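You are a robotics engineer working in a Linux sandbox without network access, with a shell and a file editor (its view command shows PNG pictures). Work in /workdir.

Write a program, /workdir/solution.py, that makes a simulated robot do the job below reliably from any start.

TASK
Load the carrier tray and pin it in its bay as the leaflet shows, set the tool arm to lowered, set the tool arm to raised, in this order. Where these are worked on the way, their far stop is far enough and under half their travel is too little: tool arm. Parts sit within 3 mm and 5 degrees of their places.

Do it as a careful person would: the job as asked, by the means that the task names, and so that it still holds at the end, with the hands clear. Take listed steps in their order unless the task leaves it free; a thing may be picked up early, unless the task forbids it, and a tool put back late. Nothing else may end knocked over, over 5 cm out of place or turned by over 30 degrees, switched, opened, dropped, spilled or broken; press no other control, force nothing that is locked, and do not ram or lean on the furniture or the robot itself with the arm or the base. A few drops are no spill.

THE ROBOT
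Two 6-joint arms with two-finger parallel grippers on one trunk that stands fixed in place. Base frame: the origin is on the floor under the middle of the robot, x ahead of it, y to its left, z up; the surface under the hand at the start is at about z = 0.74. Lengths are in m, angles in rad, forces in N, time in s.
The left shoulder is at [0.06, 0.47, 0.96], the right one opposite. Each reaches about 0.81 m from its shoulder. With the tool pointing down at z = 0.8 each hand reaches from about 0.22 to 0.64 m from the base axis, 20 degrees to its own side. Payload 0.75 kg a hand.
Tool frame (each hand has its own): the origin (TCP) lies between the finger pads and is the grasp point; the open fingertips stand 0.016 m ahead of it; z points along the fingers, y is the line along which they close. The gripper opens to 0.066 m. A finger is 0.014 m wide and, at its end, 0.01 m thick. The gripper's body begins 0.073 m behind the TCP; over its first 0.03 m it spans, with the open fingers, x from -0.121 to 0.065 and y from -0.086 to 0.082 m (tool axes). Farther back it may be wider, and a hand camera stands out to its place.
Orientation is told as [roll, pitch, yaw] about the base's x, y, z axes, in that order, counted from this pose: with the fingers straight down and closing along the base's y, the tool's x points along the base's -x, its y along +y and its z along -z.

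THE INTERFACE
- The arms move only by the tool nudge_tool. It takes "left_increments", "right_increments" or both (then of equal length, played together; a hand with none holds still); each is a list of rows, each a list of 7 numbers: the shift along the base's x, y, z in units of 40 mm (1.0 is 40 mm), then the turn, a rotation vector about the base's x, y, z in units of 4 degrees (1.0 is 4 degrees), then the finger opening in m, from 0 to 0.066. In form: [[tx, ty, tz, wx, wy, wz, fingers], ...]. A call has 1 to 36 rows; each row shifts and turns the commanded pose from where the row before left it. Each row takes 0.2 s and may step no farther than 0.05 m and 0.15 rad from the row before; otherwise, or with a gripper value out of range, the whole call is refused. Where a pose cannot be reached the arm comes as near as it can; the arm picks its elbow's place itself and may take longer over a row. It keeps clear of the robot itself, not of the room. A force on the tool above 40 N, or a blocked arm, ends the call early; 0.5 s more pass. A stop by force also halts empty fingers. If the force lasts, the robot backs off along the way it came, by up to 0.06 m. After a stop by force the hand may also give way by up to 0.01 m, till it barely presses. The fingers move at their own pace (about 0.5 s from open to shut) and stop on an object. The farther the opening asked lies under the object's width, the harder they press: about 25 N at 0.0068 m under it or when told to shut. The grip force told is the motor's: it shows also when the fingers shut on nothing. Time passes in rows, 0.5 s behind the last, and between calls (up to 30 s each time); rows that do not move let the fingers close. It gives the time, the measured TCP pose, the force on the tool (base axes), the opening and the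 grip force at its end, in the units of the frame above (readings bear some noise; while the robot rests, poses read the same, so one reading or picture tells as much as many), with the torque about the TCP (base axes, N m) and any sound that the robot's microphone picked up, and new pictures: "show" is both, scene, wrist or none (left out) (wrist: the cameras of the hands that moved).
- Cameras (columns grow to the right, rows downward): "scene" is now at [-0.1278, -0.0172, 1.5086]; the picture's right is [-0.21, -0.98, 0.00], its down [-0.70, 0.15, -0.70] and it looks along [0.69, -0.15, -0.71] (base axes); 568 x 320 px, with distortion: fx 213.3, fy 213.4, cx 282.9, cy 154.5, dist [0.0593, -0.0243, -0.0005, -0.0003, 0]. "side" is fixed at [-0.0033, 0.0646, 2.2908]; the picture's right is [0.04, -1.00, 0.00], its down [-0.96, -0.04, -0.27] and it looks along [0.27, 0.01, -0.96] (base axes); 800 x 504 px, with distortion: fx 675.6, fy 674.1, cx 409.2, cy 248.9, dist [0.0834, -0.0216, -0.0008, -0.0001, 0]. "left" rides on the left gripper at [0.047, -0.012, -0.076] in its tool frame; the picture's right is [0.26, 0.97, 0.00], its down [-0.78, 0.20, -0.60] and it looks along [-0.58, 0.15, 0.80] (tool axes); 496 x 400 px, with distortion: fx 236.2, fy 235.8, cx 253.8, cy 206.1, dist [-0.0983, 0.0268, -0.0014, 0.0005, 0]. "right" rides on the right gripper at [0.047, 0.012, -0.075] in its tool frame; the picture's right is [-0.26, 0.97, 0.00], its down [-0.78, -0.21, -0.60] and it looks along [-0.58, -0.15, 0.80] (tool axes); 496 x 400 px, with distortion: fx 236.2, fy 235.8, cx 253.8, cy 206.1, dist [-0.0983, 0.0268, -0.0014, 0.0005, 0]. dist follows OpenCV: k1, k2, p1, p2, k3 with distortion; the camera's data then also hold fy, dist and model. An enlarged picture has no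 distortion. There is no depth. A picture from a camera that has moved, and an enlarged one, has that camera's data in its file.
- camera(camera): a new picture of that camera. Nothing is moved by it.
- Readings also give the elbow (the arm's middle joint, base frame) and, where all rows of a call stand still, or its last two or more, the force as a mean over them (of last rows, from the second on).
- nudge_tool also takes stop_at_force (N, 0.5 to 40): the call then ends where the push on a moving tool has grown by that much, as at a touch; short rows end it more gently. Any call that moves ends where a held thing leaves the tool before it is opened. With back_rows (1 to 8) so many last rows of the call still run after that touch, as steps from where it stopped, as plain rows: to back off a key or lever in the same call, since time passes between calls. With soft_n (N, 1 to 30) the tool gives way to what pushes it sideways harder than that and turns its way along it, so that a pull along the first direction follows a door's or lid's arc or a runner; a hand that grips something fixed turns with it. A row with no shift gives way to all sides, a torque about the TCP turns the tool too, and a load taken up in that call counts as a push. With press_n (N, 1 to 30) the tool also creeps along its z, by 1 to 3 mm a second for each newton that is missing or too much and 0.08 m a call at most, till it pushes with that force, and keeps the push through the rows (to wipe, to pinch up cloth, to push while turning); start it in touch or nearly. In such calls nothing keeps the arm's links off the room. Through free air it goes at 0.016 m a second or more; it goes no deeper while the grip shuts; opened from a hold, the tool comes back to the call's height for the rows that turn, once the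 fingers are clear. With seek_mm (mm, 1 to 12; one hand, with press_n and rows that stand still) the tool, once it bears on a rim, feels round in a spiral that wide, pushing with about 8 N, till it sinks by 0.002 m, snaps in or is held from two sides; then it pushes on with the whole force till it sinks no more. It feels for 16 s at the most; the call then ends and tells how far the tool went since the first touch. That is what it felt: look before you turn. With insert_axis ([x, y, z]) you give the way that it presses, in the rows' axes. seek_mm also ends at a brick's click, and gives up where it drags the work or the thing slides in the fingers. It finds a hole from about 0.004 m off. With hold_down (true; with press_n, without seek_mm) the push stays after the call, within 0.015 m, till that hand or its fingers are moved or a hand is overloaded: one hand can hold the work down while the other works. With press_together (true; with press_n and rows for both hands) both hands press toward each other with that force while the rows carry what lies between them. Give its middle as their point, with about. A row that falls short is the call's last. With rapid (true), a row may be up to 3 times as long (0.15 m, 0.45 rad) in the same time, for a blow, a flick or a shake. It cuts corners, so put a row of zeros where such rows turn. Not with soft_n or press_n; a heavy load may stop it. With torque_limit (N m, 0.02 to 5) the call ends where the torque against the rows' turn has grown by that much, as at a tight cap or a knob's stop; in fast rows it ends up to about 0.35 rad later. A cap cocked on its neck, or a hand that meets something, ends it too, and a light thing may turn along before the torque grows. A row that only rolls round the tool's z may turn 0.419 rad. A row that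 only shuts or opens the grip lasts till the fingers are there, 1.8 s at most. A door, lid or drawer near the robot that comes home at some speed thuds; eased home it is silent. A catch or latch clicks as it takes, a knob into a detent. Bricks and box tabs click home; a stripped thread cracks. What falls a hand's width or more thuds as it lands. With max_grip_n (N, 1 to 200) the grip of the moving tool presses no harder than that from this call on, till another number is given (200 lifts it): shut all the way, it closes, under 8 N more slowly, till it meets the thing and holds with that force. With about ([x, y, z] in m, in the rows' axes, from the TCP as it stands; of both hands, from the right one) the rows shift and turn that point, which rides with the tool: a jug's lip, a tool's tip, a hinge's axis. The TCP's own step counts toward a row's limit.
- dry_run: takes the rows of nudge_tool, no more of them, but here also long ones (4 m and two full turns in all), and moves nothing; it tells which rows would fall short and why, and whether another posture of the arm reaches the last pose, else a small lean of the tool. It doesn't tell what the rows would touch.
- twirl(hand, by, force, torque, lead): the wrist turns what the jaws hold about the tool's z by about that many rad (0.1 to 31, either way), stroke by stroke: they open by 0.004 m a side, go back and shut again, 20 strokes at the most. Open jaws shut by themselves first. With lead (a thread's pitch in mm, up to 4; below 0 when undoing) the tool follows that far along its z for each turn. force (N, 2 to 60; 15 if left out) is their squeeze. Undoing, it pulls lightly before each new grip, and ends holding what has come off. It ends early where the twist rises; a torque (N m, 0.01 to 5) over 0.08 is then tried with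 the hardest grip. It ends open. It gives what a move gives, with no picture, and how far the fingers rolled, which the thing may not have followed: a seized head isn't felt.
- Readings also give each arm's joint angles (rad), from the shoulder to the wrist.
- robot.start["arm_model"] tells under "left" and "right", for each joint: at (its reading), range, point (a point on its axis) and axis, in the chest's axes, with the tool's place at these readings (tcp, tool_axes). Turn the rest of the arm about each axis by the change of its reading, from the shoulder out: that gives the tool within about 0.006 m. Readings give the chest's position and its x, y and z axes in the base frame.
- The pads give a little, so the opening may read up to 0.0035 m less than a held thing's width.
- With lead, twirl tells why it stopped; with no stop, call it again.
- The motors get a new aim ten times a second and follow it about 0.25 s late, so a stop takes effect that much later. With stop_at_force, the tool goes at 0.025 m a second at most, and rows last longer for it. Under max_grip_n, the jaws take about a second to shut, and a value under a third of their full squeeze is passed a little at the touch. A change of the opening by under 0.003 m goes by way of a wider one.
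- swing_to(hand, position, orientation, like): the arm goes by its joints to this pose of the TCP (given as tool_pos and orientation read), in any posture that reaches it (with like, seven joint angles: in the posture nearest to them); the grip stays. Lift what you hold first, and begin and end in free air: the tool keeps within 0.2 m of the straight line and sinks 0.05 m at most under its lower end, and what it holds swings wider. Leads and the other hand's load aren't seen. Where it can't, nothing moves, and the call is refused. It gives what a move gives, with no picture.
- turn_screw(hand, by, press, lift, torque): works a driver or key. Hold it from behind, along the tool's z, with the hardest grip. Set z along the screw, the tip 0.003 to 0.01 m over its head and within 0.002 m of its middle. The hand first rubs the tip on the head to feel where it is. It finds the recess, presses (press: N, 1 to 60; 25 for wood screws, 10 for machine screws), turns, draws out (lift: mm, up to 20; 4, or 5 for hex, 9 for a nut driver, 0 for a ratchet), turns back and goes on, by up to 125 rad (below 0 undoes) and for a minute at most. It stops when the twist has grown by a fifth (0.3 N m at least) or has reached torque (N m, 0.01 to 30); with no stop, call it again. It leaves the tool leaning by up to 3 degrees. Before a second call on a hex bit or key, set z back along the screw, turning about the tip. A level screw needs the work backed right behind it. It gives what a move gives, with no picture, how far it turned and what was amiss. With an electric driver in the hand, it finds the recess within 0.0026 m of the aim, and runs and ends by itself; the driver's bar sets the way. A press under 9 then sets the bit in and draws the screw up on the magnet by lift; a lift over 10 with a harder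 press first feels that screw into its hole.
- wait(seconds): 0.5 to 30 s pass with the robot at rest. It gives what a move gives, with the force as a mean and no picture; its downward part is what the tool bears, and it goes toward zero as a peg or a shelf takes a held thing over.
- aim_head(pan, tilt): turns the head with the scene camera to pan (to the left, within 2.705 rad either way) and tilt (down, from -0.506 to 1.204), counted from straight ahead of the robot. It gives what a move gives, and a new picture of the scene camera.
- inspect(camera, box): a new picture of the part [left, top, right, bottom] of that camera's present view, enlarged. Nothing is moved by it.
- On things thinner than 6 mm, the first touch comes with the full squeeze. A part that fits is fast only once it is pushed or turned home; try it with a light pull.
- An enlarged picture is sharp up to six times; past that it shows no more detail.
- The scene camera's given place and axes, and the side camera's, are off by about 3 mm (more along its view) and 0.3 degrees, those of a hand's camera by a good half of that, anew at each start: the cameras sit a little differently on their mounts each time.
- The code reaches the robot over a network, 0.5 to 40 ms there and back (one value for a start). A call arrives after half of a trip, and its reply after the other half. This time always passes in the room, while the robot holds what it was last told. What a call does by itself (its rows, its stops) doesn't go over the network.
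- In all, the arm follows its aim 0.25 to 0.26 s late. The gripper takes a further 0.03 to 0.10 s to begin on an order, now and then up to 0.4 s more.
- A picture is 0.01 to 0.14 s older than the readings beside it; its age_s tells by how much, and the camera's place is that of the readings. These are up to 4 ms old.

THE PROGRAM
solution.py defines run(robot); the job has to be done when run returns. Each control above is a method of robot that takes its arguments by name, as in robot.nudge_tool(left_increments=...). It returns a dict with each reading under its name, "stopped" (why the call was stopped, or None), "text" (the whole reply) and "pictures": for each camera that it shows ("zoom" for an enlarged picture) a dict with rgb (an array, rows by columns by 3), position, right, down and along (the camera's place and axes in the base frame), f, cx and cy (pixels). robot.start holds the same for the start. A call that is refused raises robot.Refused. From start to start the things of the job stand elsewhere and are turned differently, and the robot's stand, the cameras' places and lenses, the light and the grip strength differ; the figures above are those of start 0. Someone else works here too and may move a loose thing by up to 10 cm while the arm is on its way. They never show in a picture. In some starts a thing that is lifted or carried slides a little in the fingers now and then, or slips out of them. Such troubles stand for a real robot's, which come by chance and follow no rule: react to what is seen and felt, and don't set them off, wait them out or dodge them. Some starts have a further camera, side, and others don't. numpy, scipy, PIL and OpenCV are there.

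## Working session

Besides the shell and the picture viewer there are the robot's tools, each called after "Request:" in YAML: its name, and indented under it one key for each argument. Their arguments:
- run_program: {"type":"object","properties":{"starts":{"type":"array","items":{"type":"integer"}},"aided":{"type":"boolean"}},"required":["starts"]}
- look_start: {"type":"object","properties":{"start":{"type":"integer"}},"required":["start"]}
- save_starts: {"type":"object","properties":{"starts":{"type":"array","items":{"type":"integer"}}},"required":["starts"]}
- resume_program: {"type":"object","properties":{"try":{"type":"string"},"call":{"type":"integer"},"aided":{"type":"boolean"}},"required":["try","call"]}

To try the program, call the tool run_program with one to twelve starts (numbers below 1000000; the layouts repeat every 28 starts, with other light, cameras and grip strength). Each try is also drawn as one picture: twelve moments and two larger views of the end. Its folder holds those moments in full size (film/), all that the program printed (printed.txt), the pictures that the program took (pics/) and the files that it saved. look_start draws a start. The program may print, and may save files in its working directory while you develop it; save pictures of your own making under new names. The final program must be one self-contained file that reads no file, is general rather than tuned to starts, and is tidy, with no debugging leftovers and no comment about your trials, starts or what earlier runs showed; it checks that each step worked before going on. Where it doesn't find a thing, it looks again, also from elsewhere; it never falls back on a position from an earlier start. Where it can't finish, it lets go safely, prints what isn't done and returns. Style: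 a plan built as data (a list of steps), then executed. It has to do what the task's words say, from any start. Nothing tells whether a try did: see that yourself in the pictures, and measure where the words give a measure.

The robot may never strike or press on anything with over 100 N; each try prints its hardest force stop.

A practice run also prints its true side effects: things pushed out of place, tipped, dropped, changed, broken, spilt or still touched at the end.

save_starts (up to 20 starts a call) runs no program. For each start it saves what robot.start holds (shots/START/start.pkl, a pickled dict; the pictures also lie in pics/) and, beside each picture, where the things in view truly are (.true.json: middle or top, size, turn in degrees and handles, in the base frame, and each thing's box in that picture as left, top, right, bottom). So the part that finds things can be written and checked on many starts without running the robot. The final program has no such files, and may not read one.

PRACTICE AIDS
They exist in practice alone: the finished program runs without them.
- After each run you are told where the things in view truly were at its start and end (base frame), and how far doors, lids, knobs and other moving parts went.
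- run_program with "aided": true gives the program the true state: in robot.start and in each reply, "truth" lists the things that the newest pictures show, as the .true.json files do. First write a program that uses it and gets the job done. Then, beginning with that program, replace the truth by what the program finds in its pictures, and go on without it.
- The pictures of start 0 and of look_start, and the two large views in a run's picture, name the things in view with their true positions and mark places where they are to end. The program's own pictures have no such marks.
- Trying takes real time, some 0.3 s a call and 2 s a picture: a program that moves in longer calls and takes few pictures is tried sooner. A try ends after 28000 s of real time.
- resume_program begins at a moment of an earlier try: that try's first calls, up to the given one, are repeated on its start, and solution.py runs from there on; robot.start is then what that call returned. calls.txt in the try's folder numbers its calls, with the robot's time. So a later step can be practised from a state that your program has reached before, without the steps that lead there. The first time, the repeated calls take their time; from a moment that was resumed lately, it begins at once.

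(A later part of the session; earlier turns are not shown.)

```bash
cd /workdir; wc -l src/*.py; cat src/a_head.py src/b_shapes.py
```

```text
   89 src/a_head.py
  190 src/b_shapes.py
  166 src/c_vision.py
  199 src/d_arm.py
  285 src/e_room.py
  293 src/f_know.py
  585 src/g_job.py
 1807 total
"""Loads the carrier tray, pins it in its bay and works the tool arm down and up."""
import copy
import itertools
from dataclasses import dataclass, replace
from functools import partial
from typing import Callable

import cv2
import numpy as np
from scipy.optimize import least_squares
from scipy.spatial import ConvexHull
from scipy.spatial.transform import Rotation

MM = 0.001
DEG = np.pi / 180
EX, EY, EZ = np.eye(3)


class Trouble(Exception):
    """A step didn't work; the message says what was seen or felt."""


# ---------------------------------------------------------------- rigid motions

def turn(vectors):
    return Rotation.from_rotvec(np.reshape(vectors, (-1, 3))).as_matrix().reshape(np.shape(vectors) + (3,))


def turn_of(matrix):
    return Rotation.from_matrix(matrix[:3, :3]).as_rotvec()


def pose(position=(0, 0, 0), rotation=np.eye(3)):
    out = np.zeros(np.broadcast_shapes(np.shape(position)[:-1], np.shape(rotation)[:-2]) + (4, 4))
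    out[..., :3, :3], out[..., :3, 3], out[..., 3, 3] = rotation, position, 1
    return out


def shift(x=0.0, y=0.0, z=0.0):
    return pose((x, y, z))


def spin(axis, angles):
    return pose(rotation=turn(np.multiply.outer(angles, axis)))


def motion(vector):
    return pose(vector[:3], turn(vector[3:]))


def inverse(frame):
    return pose(-frame[:3, :3].T @ frame[:3, 3], frame[:3, :3].T)


def carry(frame, points):
    return np.asarray(points) @ frame[:3, :3].T + frame[:3, 3]


def unit(vectors):
    return vectors / (np.linalg.norm(vectors, axis=-1, keepdims=True) + 1e-12)


def heading(frame):
    return np.arctan2(frame[1, 0], frame[0, 0])


def lean(frame):
    return np.arccos(np.clip(frame[2, 2], -1, 1))


def apart(a, b, point=(0, 0, 0)):
    """How far a point of a thing moves between two of its poses, and the angle between them."""
    return np.linalg.norm(carry(a, point) - carry(b, point)), np.linalg.norm(turn_of(inverse(a) @ b))


def between(a, b, share):
    return pose(a[:3, 3] + share * (b[:3, 3] - a[:3, 3]), turn(share * turn_of(b @ inverse(a))) @ a[:3, :3])


def corners(low, high):
    return np.array(list(itertools.product(*zip(low, high))), float)


def grid(xs, ys, step, z=0.0):
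    return np.array(list(itertools.product(np.arange(*xs, step), np.arange(*ys, step), [z])))


def levelled(frame, z):
    return shift(*frame[:2, 3], z) @ spin(EZ, heading(frame))


# ---------------------------------------------------------------- shapes of the things

DARK, RED, BLUE, CREAM, BRIGHT, ANY = range(6)      # how the inside of an outline differs from its outside
NONE = np.zeros(3)


class Solid:
    """A convex body that hides what lies behind it."""

    def __init__(self, points, planes=None):
        self.points = np.asarray(points, float)
        self.planes = np.unique(ConvexHull(self.points).equations.round(6), axis=0) if planes is None else planes

    def at(self, frame):
        normals = self.planes[:, :3] @ frame[:3, :3].T
        return Solid(carry(frame, self.points), np.c_[normals, self.planes[:, 3] - normals @ frame[:3, 3]])


def hidden(solids, points, eye):
    """Which of the points an eye can't see for the solids."""
    if not solids:
        return np.zeros(len(points), bool)
    planes = np.vstack([solid.planes for solid in solids])
    firsts = np.cumsum([0] + [len(solid.planes) for solid in solids[:-1]])
    start, end = points @ planes[:, :3].T + planes[:, 3], planes[:, :3] @ eye + planes[:, 3]
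    share = start / np.where(start == end, 1e-12, start - end)
    enter = np.maximum.reduceat(np.where(start > end, share, 0), firsts, 1)
    leave = np.minimum.reduceat(np.where(start <= end, share, 1), firsts, 1)
    return (np.maximum(enter, 0) < np.minimum(leave, 1)).any(1)


class Shape:
    """Points along the edges by which a thing is seen. It is built in mm and gives its outline in m."""

    def __init__(self, middle, spacing):
        self.middle, self.spacing = np.array(middle) * MM, spacing
        self.table, self.solids = np.zeros((0, 18)), []

    def edge(self, a, b, kind, out=NONE, faces=(NONE, NONE), shown=0, radius=0.0):
        """An edge that is seen where just so many of its two faces are shown to the eye."""
        a, b = np.array(a, float), np.array(b, float)
        count = max(1, round(np.linalg.norm(b - a) / self.spacing))
        rows = [np.r_[(a + share * (b - a)) * MM, unit(b - a), out, faces[0], faces[1], shown, radius * MM, kind]
                for share in (np.arange(count) + 0.5) / count]
        self.table = np.vstack([self.table] + rows)

    def rim(self, path, kind, face=EZ):
        """A line on a face, with the inside on the left of the path."""
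        for a, b in zip(np.array(path, float), np.array(path[1:], float)):
            self.edge(a, b, kind, unit(np.cross(b - a, face)), (face, NONE), 1)

    def tube(self, path, radius, kind):
        for (a, b), side in itertools.product(zip(path, path[1:]), (1, -1)):
            self.edge(a, b, kind, radius=side * radius)

    def prism(self, loop, low, high, kind, crease=None, upright=True):
        """A body between two heights, over a convex anticlockwise loop."""
        loop = np.array(loop, float)
        ring = [np.c_[loop, np.full(len(loop), z)] for z in (low, high)]
        sides = unit(np.cross(np.roll(ring[0], -1, 0) - ring[0], EZ))
        for k, side in enumerate(sides):
            after = (k + 1) % len(loop)
            self.edge(ring[0][k], ring[0][after], kind, unit(side - EZ), (side, -EZ), 1)
            self.edge(ring[1][k], ring[1][after], kind, unit(side + EZ), (side, EZ), 1)
            if crease is not None:
                self.edge(ring[1][k], ring[1][after], crease, unit(side - EZ), (side, EZ), 2)
            if upright:
                self.edge(ring[0][k], ring[1][k], kind, unit(side + sides[k - 1]), (side, sides[k - 1]), 1)
        body = np.vstack(ring)
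        self.hide(body - 0.3 * np.sign(body - body.mean(0)))

    def hide(self, points):
        self.solids.append(Solid(np.asarray(points) * MM))

    def outline(self, eye):
        """The edge points that an eye sees, with each one's direction, outward direction and kind."""
        points, along, out, first, second = self.table[:, :15].reshape(-1, 5, 3).transpose(1, 0, 2)
        shown, radius, kind = self.table[:, 15:].T
        sight = unit(eye - points)
        across = np.cross(along, sight)
        keep = ((first * sight).sum(1) > 0).astype(int) + ((second * sight).sum(1) > 0) == shown
        keep &= np.linalg.norm(across, axis=1) > 0.2
        across = unit(across) * radius[:, None]
        points, out = points + across, out + unit(across)
        keep[keep] = ~hidden(self.solids, points[keep], eye)
        return points[keep], along[keep], out[keep], kind[keep].astype(int)


def oblong(x0, x1, y0, y1):
    return [(x0, y0), (x1, y0), (x1, y1), (x0, y1)]


def circle(radius, x=0.0, y=0.0, count=20):
    return [(x + radius * np.cos(a), y + radius * np.sin(a)) for a in np.arange(count) * 2 * np.pi / count]


def closed(loop, z):
    return [(x, y, z) for x, y in list(loop) + [loop[0]]]


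def coil_shape(colour, spacing, bar=(23, 3.8, 11.5), post=(19.6, 1.2, 24.0, 33.0, 39.0), ring=(50.9, 5.5, 3.3, 5.8)):
    """A coil stands on its bar, which lies along x, with the ring over the +x end."""
    shape = Shape((8, 0, 30), spacing)
    shape.prism(oblong(-bar[0], bar[0], -bar[1], bar[1]), 0, bar[2], DARK)
    for x in (-post[0], 0, post[0]):
        shape.tube([(x, 0, bar[2] + 4), (x, 0, post[2])], post[1], ANY)
    for x in (-post[0], 0):
        shape.tube([(x, 0, post[3]), (x, 0, post[4])], post[1], ANY)
    height, bend, wire, straight = ring
    arc = [(bend * np.cos(a), bend * np.sin(a) + straight) for a in np.linspace(0, np.pi, 9)]
    loop = arc + [(-y, -z) for y, z in arc]
    path = np.array([(post[0], y, height + z) for y, z in loop + loop[:1]])
    shape.tube(path, wire, colour)
    ball = (wire - 0.5) * np.vstack([np.eye(3), -np.eye(3), unit(corners((-1, -1, -1), (1, 1, 1)))])
    for a, b in ((0, 3), (3, 5), (5, 8), (8, 9), (9, 12), (12, 14), (14, 17), (17, 18)):
        shape.hide((path[[a, b], None] + ball).reshape(-1, 3))
    return shape


def pin_shape(spacing, shaft=(3.7, 17.2), head=(9.8, 38.6, 7.7, 41.0)):
    """The pin stands on its tip."""
    shape = Shape((0, 0, 26), spacing)
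    shape.tube([(0, 0, 1.5), (0, 0, shaft[1] - 1)], shaft[0], ANY)
    shape.tube([(0, 0, shaft[1] + 2), (0, 0, head[1] - 1)], head[0], RED)
    shape.prism(circle(head[0]), shaft[1] + 0.6, head[1], RED, upright=False)
    shape.prism(circle(head[2], count=14), head[1] - 3, head[3], RED, upright=False)
    shape.prism(circle(shaft[0] - 0.3, count=8), 0.4, shaft[1] + 3, ANY, upright=False)
    shape.hide([(x, y, z) for r, z in ((head[0] - 0.3, head[1]), (head[2] - 0.3, head[3] - 0.2)) for x, y in circle(r)])
    return shape


POCKETS = [(x, y) for y in (22, -22) for x in (-61, 0, 61)]     # far row first, from the left


def tray_shape(spacing, body=(98.0, 46.3, 22.0), pocket=(24.1, 4.6), tongue=(18.3, 160.3, 8.8), knob=(8.4, 97.2, 14.3, 34.4), hole=(142.0, 4.3)):
    """The tray's origin is under the middle of its body; the tongue points along -y."""
    shape = Shape((0, -20, 15), spacing)
    shape.prism(oblong(-body[0], body[0], -body[1], body[1]), 0, body[2], CREAM, BRIGHT)
    shape.prism(oblong(-tongue[0], tongue[0], -tongue[1], -body[1] + 2), 0, tongue[2], CREAM, BRIGHT, upright=False)
    shape.prism(oblong(-knob[0], knob[0], -knob[1] - knob[2], -knob[1] + knob[2]), tongue[2], knob[3], DARK)
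    shape.rim(closed(circle(hole[1], 0, -hole[0], 10), tongue[2]), DARK)
    for x, y in POCKETS:
        shape.rim(closed(oblong(x - pocket[0], x + pocket[0], y - pocket[1], y + pocket[1]), body[2]), DARK)
    return shape


def bay_shape(spacing, plate=(119.0, -248.0, 62.0, 10.0), guide=(99.5, 113.0, 47.0, -50.0, -80.0, 106.5, 23.0), hole=(142.0, 4.6)):
    """The bay's origin is on the bench under the middle of the tray's body when home; its axes are the tray's."""
    shape = Shape((0, -90, 10), spacing)
    shape.prism(oblong(-plate[0], plate[0], plate[1], plate[2]), 0, plate[3], ANY, BRIGHT, upright=False)
    shape.rim(closed(circle(hole[1], 0, -hole[0], 10), plate[3]), DARK)
    inner, outer, back, bend, front, flare, top = guide
    loop = [(flare, front), (outer, front), (outer, back + 10), (inner, back + 10), (inner, bend)]
    shape.prism(loop, plate[3], top, DARK)
    shape.prism([(-x, y) for x, y in loop[::-1]], plate[3], top, DARK)
    shape.prism(oblong(-inner - 2, inner + 2, back, back + 10), plate[3], top, DARK)
    return shape


def head_shape(spacing, plate=(-72.0, 102.0, 36.0, 191.0, 202.5), handle=(169.5, 28.6, 198.0, 6.8)):
    """The tool arm's head with its handle, in the bay's axes, when raised."""
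    shape = Shape((60, 0, 198), spacing)
    shape.prism(oblong(plate[0], plate[1], -plate[2], plate[2]), plate[3], plate[4], ANY)
    reach, half, z, radius = handle
    shape.tube([(reach, 8 - half, z), (reach, half - 8, z)], radius, DARK)
    for y in (-half, half):
        shape.tube([(plate[1] + 4, y, z), (reach - 8, y, z)], radius, DARK)
    return shape


def leaflet_shape(spacing, card=(210.0, 306.0), body=(-185.6, 54.6, 107.2, 228.0), tongue=(-88.8, -46.5, 15.6), knob=(-77.8, -57.5, 56.8, 89.5)):
    """The printed face of the leaflet, from the middle of its lower edge."""
    shape = Shape((-40, 150, 0), spacing)
    shape.rim(closed(oblong(-card[0], card[0], 0, card[1]), 0), ANY)
    shape.rim(closed(oblong(*body), 0), CREAM)
    shape.rim(closed(oblong(*tongue, body[2]), 0)[:3], CREAM)
    shape.rim(closed(oblong(*tongue, body[2]), 0)[3:], CREAM)
    shape.rim(closed(oblong(*knob), 0), DARK)
    return shape


def rack_shape(spacing, body=(70.0, 67.8, 20.0), slot=(24.1, 4.4), pitch=(36.0, 48.0)):
    """The empty rack beside the bay, from under its middle."""
    shape = Shape((0, 0, 20), spacing)
    shape.prism(oblong(-body[0], body[0], -body[1], body[1]), 0, body[2], ANY, BRIGHT)
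    for x, y in itertools.product((-pitch[0], pitch[0]), (-pitch[1], 0, pitch[1])):
        shape.rim(closed(oblong(x - slot[0], x + slot[0], y - slot[1], y + slot[1]), body[2]), DARK)
    return shape
```

```bash
cd /workdir; cat src/d_arm.py
```

```text
# ---------------------------------------------------------------- the arms

SHOULDER = np.array([0.06, 0.47, 0.96])
UPPER_ARM, CROOK, FOREARM, HAND = 0.30594, 0.1962, 0.3, 0.1997
LOWEST = np.array([-2.0, -1.5, 0.55, -2.97, 0.25, -2.97])       # joint ranges, short of stops and singular postures
HIGHEST = np.array([2.0, 1.15, 3.0, 2.97, 2.12, 2.97])
LEVERS = np.array([0.6, 0.6, 0.4, 0.25, 0.25, 0.13])            # how far each joint moves the hand, m per rad
POINTING_DOWN = np.diag([-1.0, 1.0, -1.0])
WIDE = 0.066
JOINT_SLOP = 0.0007


def links(side, joints):
    """The forearm's frame at the wrist and the tool's frame, for any number of postures. side is 1 on the left."""
    waist, shoulder, elbow, twist, pitch, roll = np.moveaxis(joints, -1, 0)
    base = pose(SHOULDER * (1, side, 1)) @ spin(EZ, -side * waist)
    wrist = base @ spin(EY, shoulder + CROOK) @ shift(z=UPPER_ARM) @ spin(EY, elbow - CROOK) @ shift(z=FOREARM)
    return wrist, wrist @ spin(EZ, -side * twist) @ spin(EY, pitch) @ spin(EZ, -side * roll) @ shift(z=HAND)


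def postures(side, tools):
    """The joint angles for tool frames, with the elbow up; NaN where the wrist is out of reach."""
    x, y, z = np.moveaxis(tools[..., :3, 3] - HAND * tools[..., :3, 2] - SHOULDER * (1, side, 1), -1, 0)
    out, waist = np.hypot(x, y), np.arctan2(y, x)
    cosine = (UPPER_ARM ** 2 + out ** 2 + z ** 2 - FOREARM ** 2) / (2 * UPPER_ARM * np.hypot(out, z))
    upper = np.arctan2(out, z) - np.arccos(cosine.clip(-1, 1))
    fore = np.arctan2(out - UPPER_ARM * np.sin(upper), z - UPPER_ARM * np.cos(upper)) % (2 * np.pi)
    rest = spin(EY, -fore) @ spin(EZ, -waist) @ tools
    joints = np.stack([-side * waist, upper - CROOK, fore - upper + CROOK,
                       -side * np.arctan2(rest[..., 1, 2], rest[..., 0, 2]), np.arccos(rest[..., 2, 2].clip(-1, 1)),
                       -side * np.arctan2(rest[..., 2, 1], -rest[..., 2, 0])], -1)
    return np.where(cosine[..., None] < 1, joints, np.nan)


def hand_balls(side):
    """Balls (x, y, z, radius) that cover the shut hand, in the tool's frame, and how far each moves with the opening."""
    finger = [(2, 11, 5), (3, 2, 5.5), (5.5, -8, 6.5), (9, -20, 8), (12.5, -35, 11), (17, -55, 14)]
    fingers = [(a * x, b * radius, z, radius) for x, z, radius in finger for a in (1, -1) for b in (1, -1)]
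    body = [(x, y, -87, 22) for x in (-14, 14) for y in (-68, -41, -14, 14, 41, 68)]
    body += [(50, -12 * side, -84, 22), (-5, 0, -118, 40), (-50, 0, -112, 26), (-92, 0, -116, 42), (0, 0, -160, 42), (0, 0, -200, 42)]
    return np.array(fingers + body) * MM, np.r_[np.sign(np.array(fingers)[:, 1]) / 2, np.zeros(len(body))]


FOREARM_BALLS = np.array([(0, 0, -back, 45) for back in (55, 110, 165, 220, 280)]) * MM


class Arm:
    """One arm. Its frames are true ones: they allow for the errors of its readings as far as these are known."""

    def __init__(self, robot, name):
        self.robot, self.name, self.side = robot, name, 1 if name == "left" else -1
        self.errors = np.zeros(15)          # of the joint readings, of the shoulder's place and of the camera's mount
        self.margin = 0.04                  # how far the hand may be from where it is reckoned to be
        self.sag, self.drag = np.zeros(6), np.zeros(6)      # learnt additions to the way each joint trails its aim
        self.aim, self.opening = None, WIDE
        self.load = self.grasp = self.hold = None       # the thing in the fingers, how it was taken, its pose in the tool's frame
        self.read(robot.start)
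        self.lens = robot.start["pictures"][name]
        self.mount = inverse(links(self.side, self.joints)[1]) @ frame_of(self.lens)
        self.parked = postures(self.side, pose((0.22, 0.62 * self.side, 1.12), POINTING_DOWN))

    def read(self, reply):
        joints = np.delete(reply[f"{self.name}_joint angles"], 2)
        places = links(self.side, joints + 1e-4 * np.vstack([np.zeros(6), np.eye(6)]))[1][:, :3, 3]
        self.joints = joints + np.linalg.pinv((places[1:] - places[0]).T / 1e-4) @ (reply[f"{self.name}_tool_pos"] - places[0])
        self.gap, self.force = reply[f"{self.name}_finger_gap"], np.array(reply[f"{self.name}_wrist_force"])

    def frames(self, joints, errors=None):
        errors = self.errors if errors is None else errors
        return [pose(errors[6:9]) @ frame for frame in links(self.side, joints + errors[:6])]

    def camera(self, joints, errors):
        return self.frames(joints, errors)[1] @ self.mount @ motion(errors[9:])

    @property
    def tool(self):
        return self.frames(self.joints)[1]

    def solve(self, tools):
        joints = postures(self.side, pose(-self.errors[6:9]) @ tools) - self.errors[:6]
        return np.where(((joints > LOWEST - 0.05) & (joints < HIGHEST + 0.05)).all(-1, keepdims=True), joints, np.nan)

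    def balls(self, joints, opening, extra=()):
        """The centres and radii of the balls that cover forearm, hand and any extra ones fixed to the tool."""
        (hand, spread), extra = hand_balls(self.side), np.reshape(extra, (-1, 4))
        (wrist, tool), opened = self.frames(joints), hand[:, :3] + np.multiply.outer(opening, np.outer(spread, EY))
        centres = [local @ np.swapaxes(frame[..., :3, :3], -1, -2) + frame[..., None, :3, 3]
                   for local, frame in ((FOREARM_BALLS[:, :3], wrist), (opened, tool), (extra[:, :3], tool))]
        return np.concatenate(centres, -2), np.r_[FOREARM_BALLS[:, 3], hand[:, 3], extra[:, 3]] + self.margin

    def look(self, points=None):
        """A picture of the hand's camera, enlarged round these points if there are any."""
        half = max(self.gap / MM / 2 - 0.5, 0)
        finger = np.array([(a * x, half + y, z) for x, thick, z in ((7, 11, 17), (30, 23, -50), (30, 23, -73))
                           for a in (1, -1) for y in (0, thick)]) * MM
        fingers = [Solid(finger * (1, side, 1)).at(self.tool) for side in (1, -1)]
        camera = self.camera(self.joints, self.errors)
        if points is None:
            return View(self.robot.camera(camera=self.name)["pictures"][self.name], camera, fingers)
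        picture = self.robot.inspect(camera=self.name, box=View(self.lens, camera).box_round(points, 160))["pictures"]["zoom"]
        aside = inverse(self.camera(self.joints, np.zeros(15))) @ frame_of(picture)
        return View(picture, camera @ pose(rotation=aside[:3, :3]), fingers)

    def lag(self, joints, sense):
        """How far a joint's aim has to lie from it against weight and friction, while it moves in this sense."""
        out = np.sin(joints[1] + CROOK)
        sag = np.array([0, -0.0134 - 0.017 * out, -0.007, 0, 0.002, 0]) + self.sag
        drag = np.array([0.0025, 0.0145 + 0.009 * out, 0.01, 0.0035, 0.004, 0.004]) + self.drag
        return sag + sense * drag.clip(0.0005, 0.04)

    def swing(self, joints):
        """Goes by the joints to a posture. After that the commanded pose is known."""
        joints = joints + self.lag(joints, 0)
        aim = links(self.side, joints)[1]
        orientation = Rotation.from_matrix(aim[:3, :3] @ POINTING_DOWN).as_euler("xyz")
        self.aim = None
        self.heed(self.robot.swing_to(hand=self.name, position=aim[:3, 3].tolist(), orientation=orientation.tolist(),
                                      like=np.insert(joints, 2, 0).tolist()))
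        self.aim = aim

    def heed(self, reply):
        self.read(reply)
        if reply["stopped"]:
            self.aim = None
            raise Trouble(f"the {self.name} arm was stopped: {reply['stopped']}")

    def send(self, rows):
        for first in range(0, len(rows), 36):
            self.heed(self.robot.nudge_tool(**{f"{self.name}_increments": rows[first:first + 36]}))

    def follow(self, path, learn=True):
        """Runs through postures, one a row, with each joint aimed ahead by its lag."""
        if np.isnan(path).any():
            raise Trouble(f"the {self.name} arm can't reach there")
        if self.aim is None:
            self.swing(self.joints)
        rows, trailing, aims = [], self.joints, []
        for joints in path:
            trailing = trailing.clip(joints - JOINT_SLOP, joints + JOINT_SLOP)
            sense = (joints - trailing) / JOINT_SLOP
            aims.append(joints + self.lag(joints, sense))
        aims = [self.aim, *links(self.side, np.array(aims))[1]]
        for before, after in zip(aims, aims[1:]):
            move, twist = after[:3, 3] - before[:3, 3], turn_of(after @ inverse(before))
            parts = int(max(np.linalg.norm(move) / 0.049, np.linalg.norm(twist) / 0.147)) + 1
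            rows += [[*(move / 0.04 / parts).tolist(), *(twist / (4 * DEG) / parts).tolist(), self.opening]] * parts
        self.aim = None
        self.send(rows + [[0] * 6 + [self.opening]])
        self.aim = aims[-1]
        if learn:
            miss = (path[-1] - self.joints).clip(-0.03, 0.03)
            self.sag, self.drag = self.sag + 0.35 * miss, self.drag + 0.2 * sense * miss

    def line(self, stops, pace):
        """The postures along straight lines from the tool's present pose through these, so far apart."""
        path, start = [], self.tool
        for stop in stops:
            distance, angle = apart(start, stop)
            count = int((distance + 0.1 * angle) / pace) + 1
            path += [between(start, stop, (k + 1) / count) for k in range(count)]
            start = stop
        path = self.solve(np.array(path))
        if not np.abs(np.diff(np.vstack([self.joints, path]), axis=0)).max() < 1:
            raise Trouble(f"the {self.name} arm can't go straight there")
        return path

    def go(self, *stops, pace=0.008, within=None, learn=True):
        """Goes straight through tool poses, and corrects the last till the fingertips are within so much of it."""
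        self.follow(self.line(stops, pace), learn)
        for _ in range(3 if within else 0):
            if apart(self.tool, stops[-1], (0, 0, 0.02))[0] > within:
                self.follow(self.line(stops[-1:], pace))

    def grip(self, *openings):
        self.opening = openings[-1]
        self.send([[0] * 6 + [opening] for opening in openings + openings[-1:]])


class Head:
    """The scene camera."""

    def __init__(self, robot):
        self.robot, self.errors = robot, np.zeros(6)
        self.told = self.overview = None

    def camera(self, told, errors):
        return pose(told[:3, 3] + errors[:3], turn(errors[3:]) @ told[:3, :3])

    def view(self, picture):
        self.told = frame_of(picture)
        return View(picture, self.camera(self.told, self.errors))

    def aim(self, pan):
        self.overview = self.view(self.robot.aim_head(pan=pan, tilt=0.9)["pictures"]["scene"])

    def look(self, points):
        return self.view(self.robot.inspect(camera="scene", box=self.overview.box_round(points, 96))["pictures"]["zoom"])
```

```bash
cd /workdir; cat src/e_room.py
```

```text
# ---------------------------------------------------------------- the things, and room to move among them

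BENCH = 0.74
BENCH_FRONT = -0.3                              # along the bay's y
PLATE = 0.010                                   # the bay's plate over the bench
TRAY_TOP, TONGUE, SEAT, PIN_SEAT = 0.022, 0.009, 0.008, -0.008      # heights over the tray's foot
BITE = 0.016                                    # from the tool's origin to its fingertips
STAND_OFF = 0.055                               # a grasp is looked at from this far back


def blocks(*spans):
    """Boxes from rows of (x0, x1, y0, y1, z0, z1) in mm, each as a frame and half its sizes."""
    return [(pose(span.mean(1)), (span[:, 1] - span[:, 0]) / 2) for span in np.reshape(spans, (-1, 3, 2)) * MM]


def placed(frame, boxes):
    return [(frame @ centre, half) for centre, half in boxes]


def solids_of(boxes):
    return [Solid(corners(-half, half)).at(centre) for centre, half in boxes]


def clearance(boxes, centres, radii):
    """The least distance between the boxes and each set of balls."""
    frames, halves = np.array([inverse(centre) for centre, _ in boxes], np.float32), np.array([half for _, half in boxes], np.float32)
    flat, beyond = centres.reshape(-1, 3).astype(np.float32), 0
    for axis in range(3):
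        beyond = beyond + np.maximum(np.abs(flat @ frames[:, axis, :3].T + frames[:, axis, 3]) - halves[:, axis], 0) ** 2
    return (np.sqrt(beyond.min(1)).reshape(centres.shape[:-1]) - radii).min(-1)


@dataclass(eq=False)
class Grasp:
    frame: np.ndarray       # the tool's pose in the thing's frame
    width: float            # the thing's width between the fingers
    opening: float
    cost: float
    fine: bool = False      # whether it is fit for putting the thing in its final place
    retreat: np.ndarray = None      # the way off the thing, in its frame; straight back along the fingers if not given

    def back(self, share=1.0):
        """The tool's pose in the thing's frame, so far along the way off it."""
        return pose(share * (-STAND_OFF * self.frame[:3, 2] if self.retreat is None else self.retreat)) @ self.frame


def grasp_at(centre, closing, tilt, bite):
    """Fingertips so far past a point, closing along this heading; a positive tilt leans the hand to its camera's side."""
    return (pose(np.array(centre) * MM) @ spin(EZ, (closing - 90) * DEG) @ pose(rotation=POINTING_DOWN)
            @ spin(EY, -tilt * DEG) @ shift(z=bite * MM - BITE))


def both_ways(*angles):
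    return sorted({sign * angle for angle in angles for sign in (1, -1)})


def coil_grasps():
    """By the ring's faces, by its edges, by the ends of the bar and by its sides. Tilts past 60 degrees serve a lying coil."""
    for closing, tilt, bite in itertools.product((0, 180), both_ways(0, 15, 30, 45, 55, 65, 85, 105), (9, 4, 1)):
        yield Grasp(grasp_at((19.6, 0, 53.5), closing, tilt, bite), 0.0065, 0.022,
                    min(abs(tilt - 5), 60) / 30 + (9 - bite) / 4, bite == 9 and -15 <= tilt <= 30)
    for closing, tilt in itertools.product((90, 270), both_ways(0, 15, 30, 45, 55, 65)):
        yield Grasp(grasp_at((19.6, 0, 53.5), closing, tilt, 7), 0.017, 0.034, 1.5 + abs(tilt - 5) / 30)
    for closing, tilt in itertools.product((0, 180), both_ways(20, 30, 40, 50, 60, 85, 100)):
        yield Grasp(grasp_at((0, 0, 6), closing, tilt, 1 if abs(tilt) > 60 else -1), 0.046, 0.06, 3.5)
    for side, end, tilt in itertools.product((1, -1), (1, -1), (30, 40, 50, 60)):
        if end < 0 or tilt > 30:
            yield Grasp(grasp_at((13 * end, 0, 7), 180 - 90 * side, -side * end * tilt, 0), 0.0076, 0.022, 3.0)


def pin_grasps():
    for closing, tilt in itertools.product(range(0, 360, 30), both_ways(0, 15, 30, 45)):
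        yield Grasp(grasp_at((0, 0, 31), closing, tilt, 8), 0.02, 0.036, abs(tilt - 25) / 25, tilt >= 15)
    for closing, tilt in itertools.product((0, 180), both_ways(45, 55, 70, 90, 110)):
        yield Grasp(grasp_at((0, 0, 30), closing, tilt, 3), 0.02, 0.036, 1.5, tilt in (45, 55))


def knob_grasps():
    for closing, tilt in itertools.product((90, 270), both_ways(0, 10, 20, 30, 40)):
        yield Grasp(grasp_at((0, -97, 23), closing, tilt, 9), 0.029, 0.046, abs(tilt) / 20, True)


def sliding_grasps():
    """Grasps of the knob that can be left without rising into the tool arm's head."""
    for grasp, side in itertools.product(knob_grasps(), (1, -1)):
        if side * grasp.frame[0, 2] < 0.01:
            yield replace(grasp, retreat=np.array([0.04 * side, 0, 0.01]))
    for closing, tilt in itertools.product((0, 180), (0, -10, -20, -30)):
        yield Grasp(grasp_at((0, -97, 25), closing, tilt, 7), 0.017, 0.036, 0.5, True, np.array([0, -0.04, 0.02]))


def handle_grasps():
    for (centre, along), tilt, yaw, flip in itertools.product((((169.5, 0, 198), 90), ((140, -28.6, 198), 0)),
                                                              range(-90, 91, 15), (0, 20, -20, 40, -40), (0, np.pi)):
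        frame = grasp_at(centre, along + 90, 0, 16) @ spin(EX, tilt * DEG) @ spin(EY, yaw * DEG) @ spin(EZ, flip)
        yield Grasp(frame @ shift(z=0.002), 0.0136, 0.036, abs(yaw) / 25 + (90 - abs(tilt)) / 90, True)


@dataclass(eq=False)
class Kind:
    name: str
    shape: Shape            # for measuring
    sketch: Shape           # fewer points, for searching
    boxes: list             # what it fills
    balls: list = ()        # (x, y, z, radius) in mm: what it fills while it is carried
    grasps: list = ()
    marks: list = ()        # points that tell whether it is in its place; the first lies in its most striking part
    rests: list = ()        # the ways in which it can stand or lie on a level surface, each in all its headings
    colour: int = ANY       # of that part


def resting(mark, height, angle, step=6):
    """A thing that is tipped by an angle and raised by a height, in all headings round one of its points."""
    rest = shift(z=height * MM) @ spin(EX, angle * DEG)
    return spin(EZ, np.arange(0, 360, step) * DEG) @ pose(carry(rest, mark) * (-1, -1, 0)) @ rest


COIL_BALLS = [(x, 0, z, 7) for x in (-18, -6, 6, 18) for z in (7, 20, 35)] + [(19.6, 0, 56, 11)]
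COIL_MARKS = np.array([(19.6, 0, 51), (-23, 0, 0), (23, 0, 0)]) * MM
RING = np.array([(19.6, y, z) for y in (-5.5, 5.5) for z in (46, 51, 56)] + [(19.6, y, 60.5) for y in (-3.9, 0, 3.9)]) * MM
COILS = {colour: Kind(f"{name} coil", coil_shape(colour, 2), coil_shape(colour, 5),
                      blocks((16, 23, -9, 9, 36, 66), (-23, 23, -4, 4, 0, 40)), COIL_BALLS, list(coil_grasps()), COIL_MARKS,
                      [resting(COIL_MARKS[0], *way) for way in ((0, 0), (3.8, 85), (3.8, -85))], colour)
         for colour, name in ((RED, "red"), (DARK, "black"), (BLUE, "blue"))}
PIN_MARKS = np.array([(0, 0, 31), (0, 0, 0)]) * MM
PIN = Kind("pin", pin_shape(1.5), pin_shape(3), blocks((-10, 10, -10, 10, 17, 41), (-4, 4, -4, 4, 0, 17)),
           [(0, 0, 5, 5), (0, 0, 24, 12), (0, 0, 34, 12)], list(pin_grasps()), PIN_MARKS,
           [resting(PIN_MARKS[0], 0, 0, 360), resting(PIN_MARKS[0], 10, 90)], RED)
TRAY = Kind("tray", tray_shape(3.5), tray_shape(14),
            blocks((-9, 9, -112, -82, 9, 36), (-98, 98, -46, 46, 0, 22), (-18, 18, -160, -46, 0, 9)),
            [(x, y, 12, 12) for x in np.linspace(-88, 88, 9) for y in (-36, -12, 12, 36)]
            + [(x, y, 9, 9) for x in (-10, 10) for y in range(-152, -50, 20)], list(knob_grasps()),
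            np.array([(0, -142, 0), (-98, 46, 0), (98, 46, 0)]) * MM)
HEAD = Kind("tool arm", head_shape(4), head_shape(10),
            blocks((102, 177, -36, 36, 191, 205), (-72, 102, -36, 36, 182, 203), (-68, 68, -28, 28, 166, 182), (-37, 37, -26, 26, 203, 229)),
            grasps=list(handle_grasps()))
BAY = Kind("bay", bay_shape(5), bay_shape(14),
           blocks((-119, 119, -248, 62, 0, 10), (-113, -99, -80, 58, 10, 23), (99, 113, -80, 58, 10, 23), (-113, 113, 47, 58, 10, 23),
                  (-68, 68, 62, 160, 0, 18), (-207, -158, -233, -200, 0, 16)))
TOWER = blocks((-40, 40, 85, 130, 0, 370), (-46, 46, -40, 130, 298, 370), (-72, -46, -36, 36, 298, 370), (-22, 32, -22, 30, 203, 495))
RACK = Kind("rack", rack_shape(4), rack_shape(12), blocks((-70, 70, -68, 68, 0, 21)))
LEAFLET = Kind("leaflet", leaflet_shape(8), leaflet_shape(20), blocks((-212, 212, -3, 308, -70, 3)))
SURROUNDINGS = blocks((-75, 1500, -1500, 1500, 500, 740), (-300, 165, -600, 600, 500, 840), (-300, 60, -300, 300, 840, 1700),
                      (-30, 150, 380, 560, 840, 1010), (-30, 150, -560, -380, 840, 1010))
UNSURVEYED = blocks((0, 900, -900, 900, 740, 820))
BACK_OF_BENCH = blocks((-900, 900, 260, 900, 0, 700), (290, 900, 140, 260, 0, 130))


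@dataclass(eq=False)
class Thing:
    kind: Kind
    frame: np.ndarray
    score: float = 1.0
    checked: bool = False       # whether a hand's camera has seen it

    @property
    def boxes(self):
        return placed(self.frame, self.kind.boxes)

    @property
    def corners(self):
        return np.vstack([carry(centre, corners(-half, half)) for centre, half in self.boxes])

    @property
    def mark(self):
        return carry(self.frame, self.kind.marks[0])

    @property
    def doubtful(self):
        return not self.checked and (self.score < 0.72 or lean(self.frame) > 0.3)

    def off(self, frame):
        """How far it lies from this pose."""
        return np.linalg.norm(carry(self.frame, self.kind.marks) - carry(frame, self.kind.marks), axis=1).max()

    @property
    def middle(self):
        return carry(self.frame, self.kind.shape.middle)


def carried(balls, frame):
    balls = np.array(balls, float) * MM
    return np.c_[carry(frame, balls[:, :3]), balls[:, 3]]


def strain(joints):
    """How awkward postures are; infinite for those out of range."""
    room = np.minimum(joints - LOWEST, HIGHEST - joints)
    costs = (np.maximum(1 - room / (0.3, 0.2, 0.4, 0.2, 0.35, 0.2), 0) ** 2).sum(-1) + 0.15 * np.abs(joints[..., 3])
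    return np.where((room > 0).all(-1), costs, np.inf)


def efforts(arms, frames, grasps, lift, boxes=None):
    """What it costs each arm to take or leave a thing at each pose by each grasp; infinite where it can't be done."""
    tools = np.asarray(frames)[:, None, None] @ np.array([[grasp.back(share) for share in (0, 0.5, 1, 0)] for grasp in grasps])
    tools[:, :, -1, 2, 3] += lift
    table = []
    for arm in arms:
        joints = arm.solve(tools)
        costs = np.where(np.ptp(joints, axis=-2).max(-1) < 0.9, strain(joints).max(-1), np.inf)
        able = np.isfinite(costs)
        if boxes and able.any():
            openings = np.array([[grasp.opening] for grasp in grasps])[np.nonzero(able)[1]]
            gaps = clearance(boxes, *arm.balls(joints[able], openings)).min(-1)
            costs[able] += np.where(gaps > 0.0012, np.maximum(0.012 - gaps, 0) / 0.005, np.inf)
        table.append(costs + [grasp.cost / 2 for grasp in grasps])
    return np.array(table)


class Router:
    """Finds ways through the air for an arm with what it carries."""

    def __init__(self, arm, boxes, opening, extra=()):
        self.arm, self.boxes, self.opening, self.extra = arm, boxes, opening, extra

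    def gaps(self, path):
        return clearance(self.boxes, *self.arm.balls(np.asarray(path), self.opening, self.extra))

    def cost(self, path, least):
        """A way's length, plus a charge for passing low or near things; infinite if it comes nearer than the least."""
        steps = np.linalg.norm(np.diff(path, axis=0) * LEVERS, axis=1)
        if not steps.max() < 0.05:
            return np.inf
        centres, radii = self.arm.balls(path, self.opening, self.extra)
        gaps, height = clearance(self.boxes, centres, radii), (centres[..., 2] - radii).min(-1) - BENCH
        charge = 30 * np.maximum(1 - gaps / 0.03, 0) ** 2 + 4 * np.clip((0.095 - height) / 0.02, 0, 1)
        return np.inf if gaps.min() < least else steps @ (1 + charge[1:])

    def retreats(self, joints):
        tool = self.arm.frames(joints)[1]
        moves = [(0, 0, 0.04), (0, 0, 0.09), (0, 0, 0.16), (-0.07, 0, 0.015), (-0.08, 0, 0.08), (-0.16, 0, 0.08), (0, 0.08, 0.03),
                 (0, -0.08, 0.03), (-0.1, 0.12 * self.arm.side, 0.14), -0.06 * tool[:3, 2], -0.13 * tool[:3, 2]]
        return [joints] + [other for other in self.arm.solve(pose(np.array(moves)) @ tool) if np.abs(other - joints).max() < 1.2]

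    def by_joints(self, start, goal):
        """The cheapest way of a few legs, each straight in the joints, or None."""
        def length(a, b):
            return np.linalg.norm((b - a) * LEVERS)

        def leg(a, b):
            return np.linspace(a, b, int(length(a, b) / 0.007) + 2)

        def leg_cost(a, b):
            key = a.tobytes() + b.tobytes()
            if key not in known:
                known[key] = self.cost(leg(a, b), least)
            return known[key]

        if np.isnan([start, goal]).any():
            return None
        known, least = {}, min(0.004, self.gaps([start, goal]).min() - 0.001)
        hub = postures(self.arm.side, pose((0.27, 0.26 * self.arm.side, 0.98), POINTING_DOWN))
        hub[5] = (start[5] + goal[5]) / 2
        ways = [[start, a, *middle, b, goal] for a in self.retreats(start) for b in self.retreats(goal) for middle in ([], [hub])]
        bounds = [leg_cost(*way[:2]) + sum(map(length, way[1:-2], way[2:-1])) + leg_cost(*way[-2:]) for way in ways]
        best, lowest = None, np.inf
        for k in np.argsort(bounds)[:80]:
            if bounds[k] + 0.1 < lowest:
                cost = sum(map(leg_cost, ways[k], ways[k][1:]))
                best, lowest = (ways[k], cost) if cost < lowest else (best, lowest)
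        return best and np.vstack([leg(a, b) for a, b in zip(best, best[1:])])

    def level(self, start, goal, hold):
        """The cheapest way that keeps the load level and at one height between two of its poses, or None."""
        def way(middle, angle, share):
            stops = np.array([(*start[:2, 3], 0), (*middle, share * angle), (*goal[:2, 3], angle)])
            steps = np.vstack([np.linspace(a, b, int(np.linalg.norm((b - a) * (1, 1, 0.2)) / 0.006) + 2) for a, b in zip(stops, stops[1:])])
            frames = pose(np.c_[steps[:, :2], np.full(len(steps), goal[2, 3])]) @ spin(EZ, heading(start) + steps[:, 2])
            return self.arm.solve(frames @ inverse(hold))

        short = heading(inverse(start) @ goal)
        middles = [start[:2, 3], goal[:2, 3], *((start[:2, 3] + goal[:2, 3]) / 2 + grid((-0.12, 0.13), (-0.12, 0.13), 0.08)[:, :2])]
        ways = [way(*choice) for choice in itertools.product(middles, (short, short - np.copysign(2 * np.pi, short)), (0, 0.5, 1))]
        costs = [self.cost(path, 0.003) if np.isfinite(strain(path)).all() else np.inf for path in ways]
        return ways[np.argmin(costs)] if np.isfinite(min(costs)) else None

    def paced(self, path, fastest):
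        """Picks a posture for each row, closer together near things and near the ends."""
        run = np.r_[0, np.linalg.norm(np.diff(path, axis=0) * LEVERS, axis=1).cumsum()]
        pace = np.minimum(0.008 + 0.5 * self.gaps(path).clip(0), 0.008 + 0.5 * np.minimum(run, run[-1] - run)).clip(0, fastest)
        rows = np.r_[0, (np.diff(run) / pace[1:]).cumsum()]
        marks = np.linspace(0, rows[-1], int(rows[-1]) + 2)[1:]
        return np.array([np.interp(marks, rows, column) for column in path.T]).T
```

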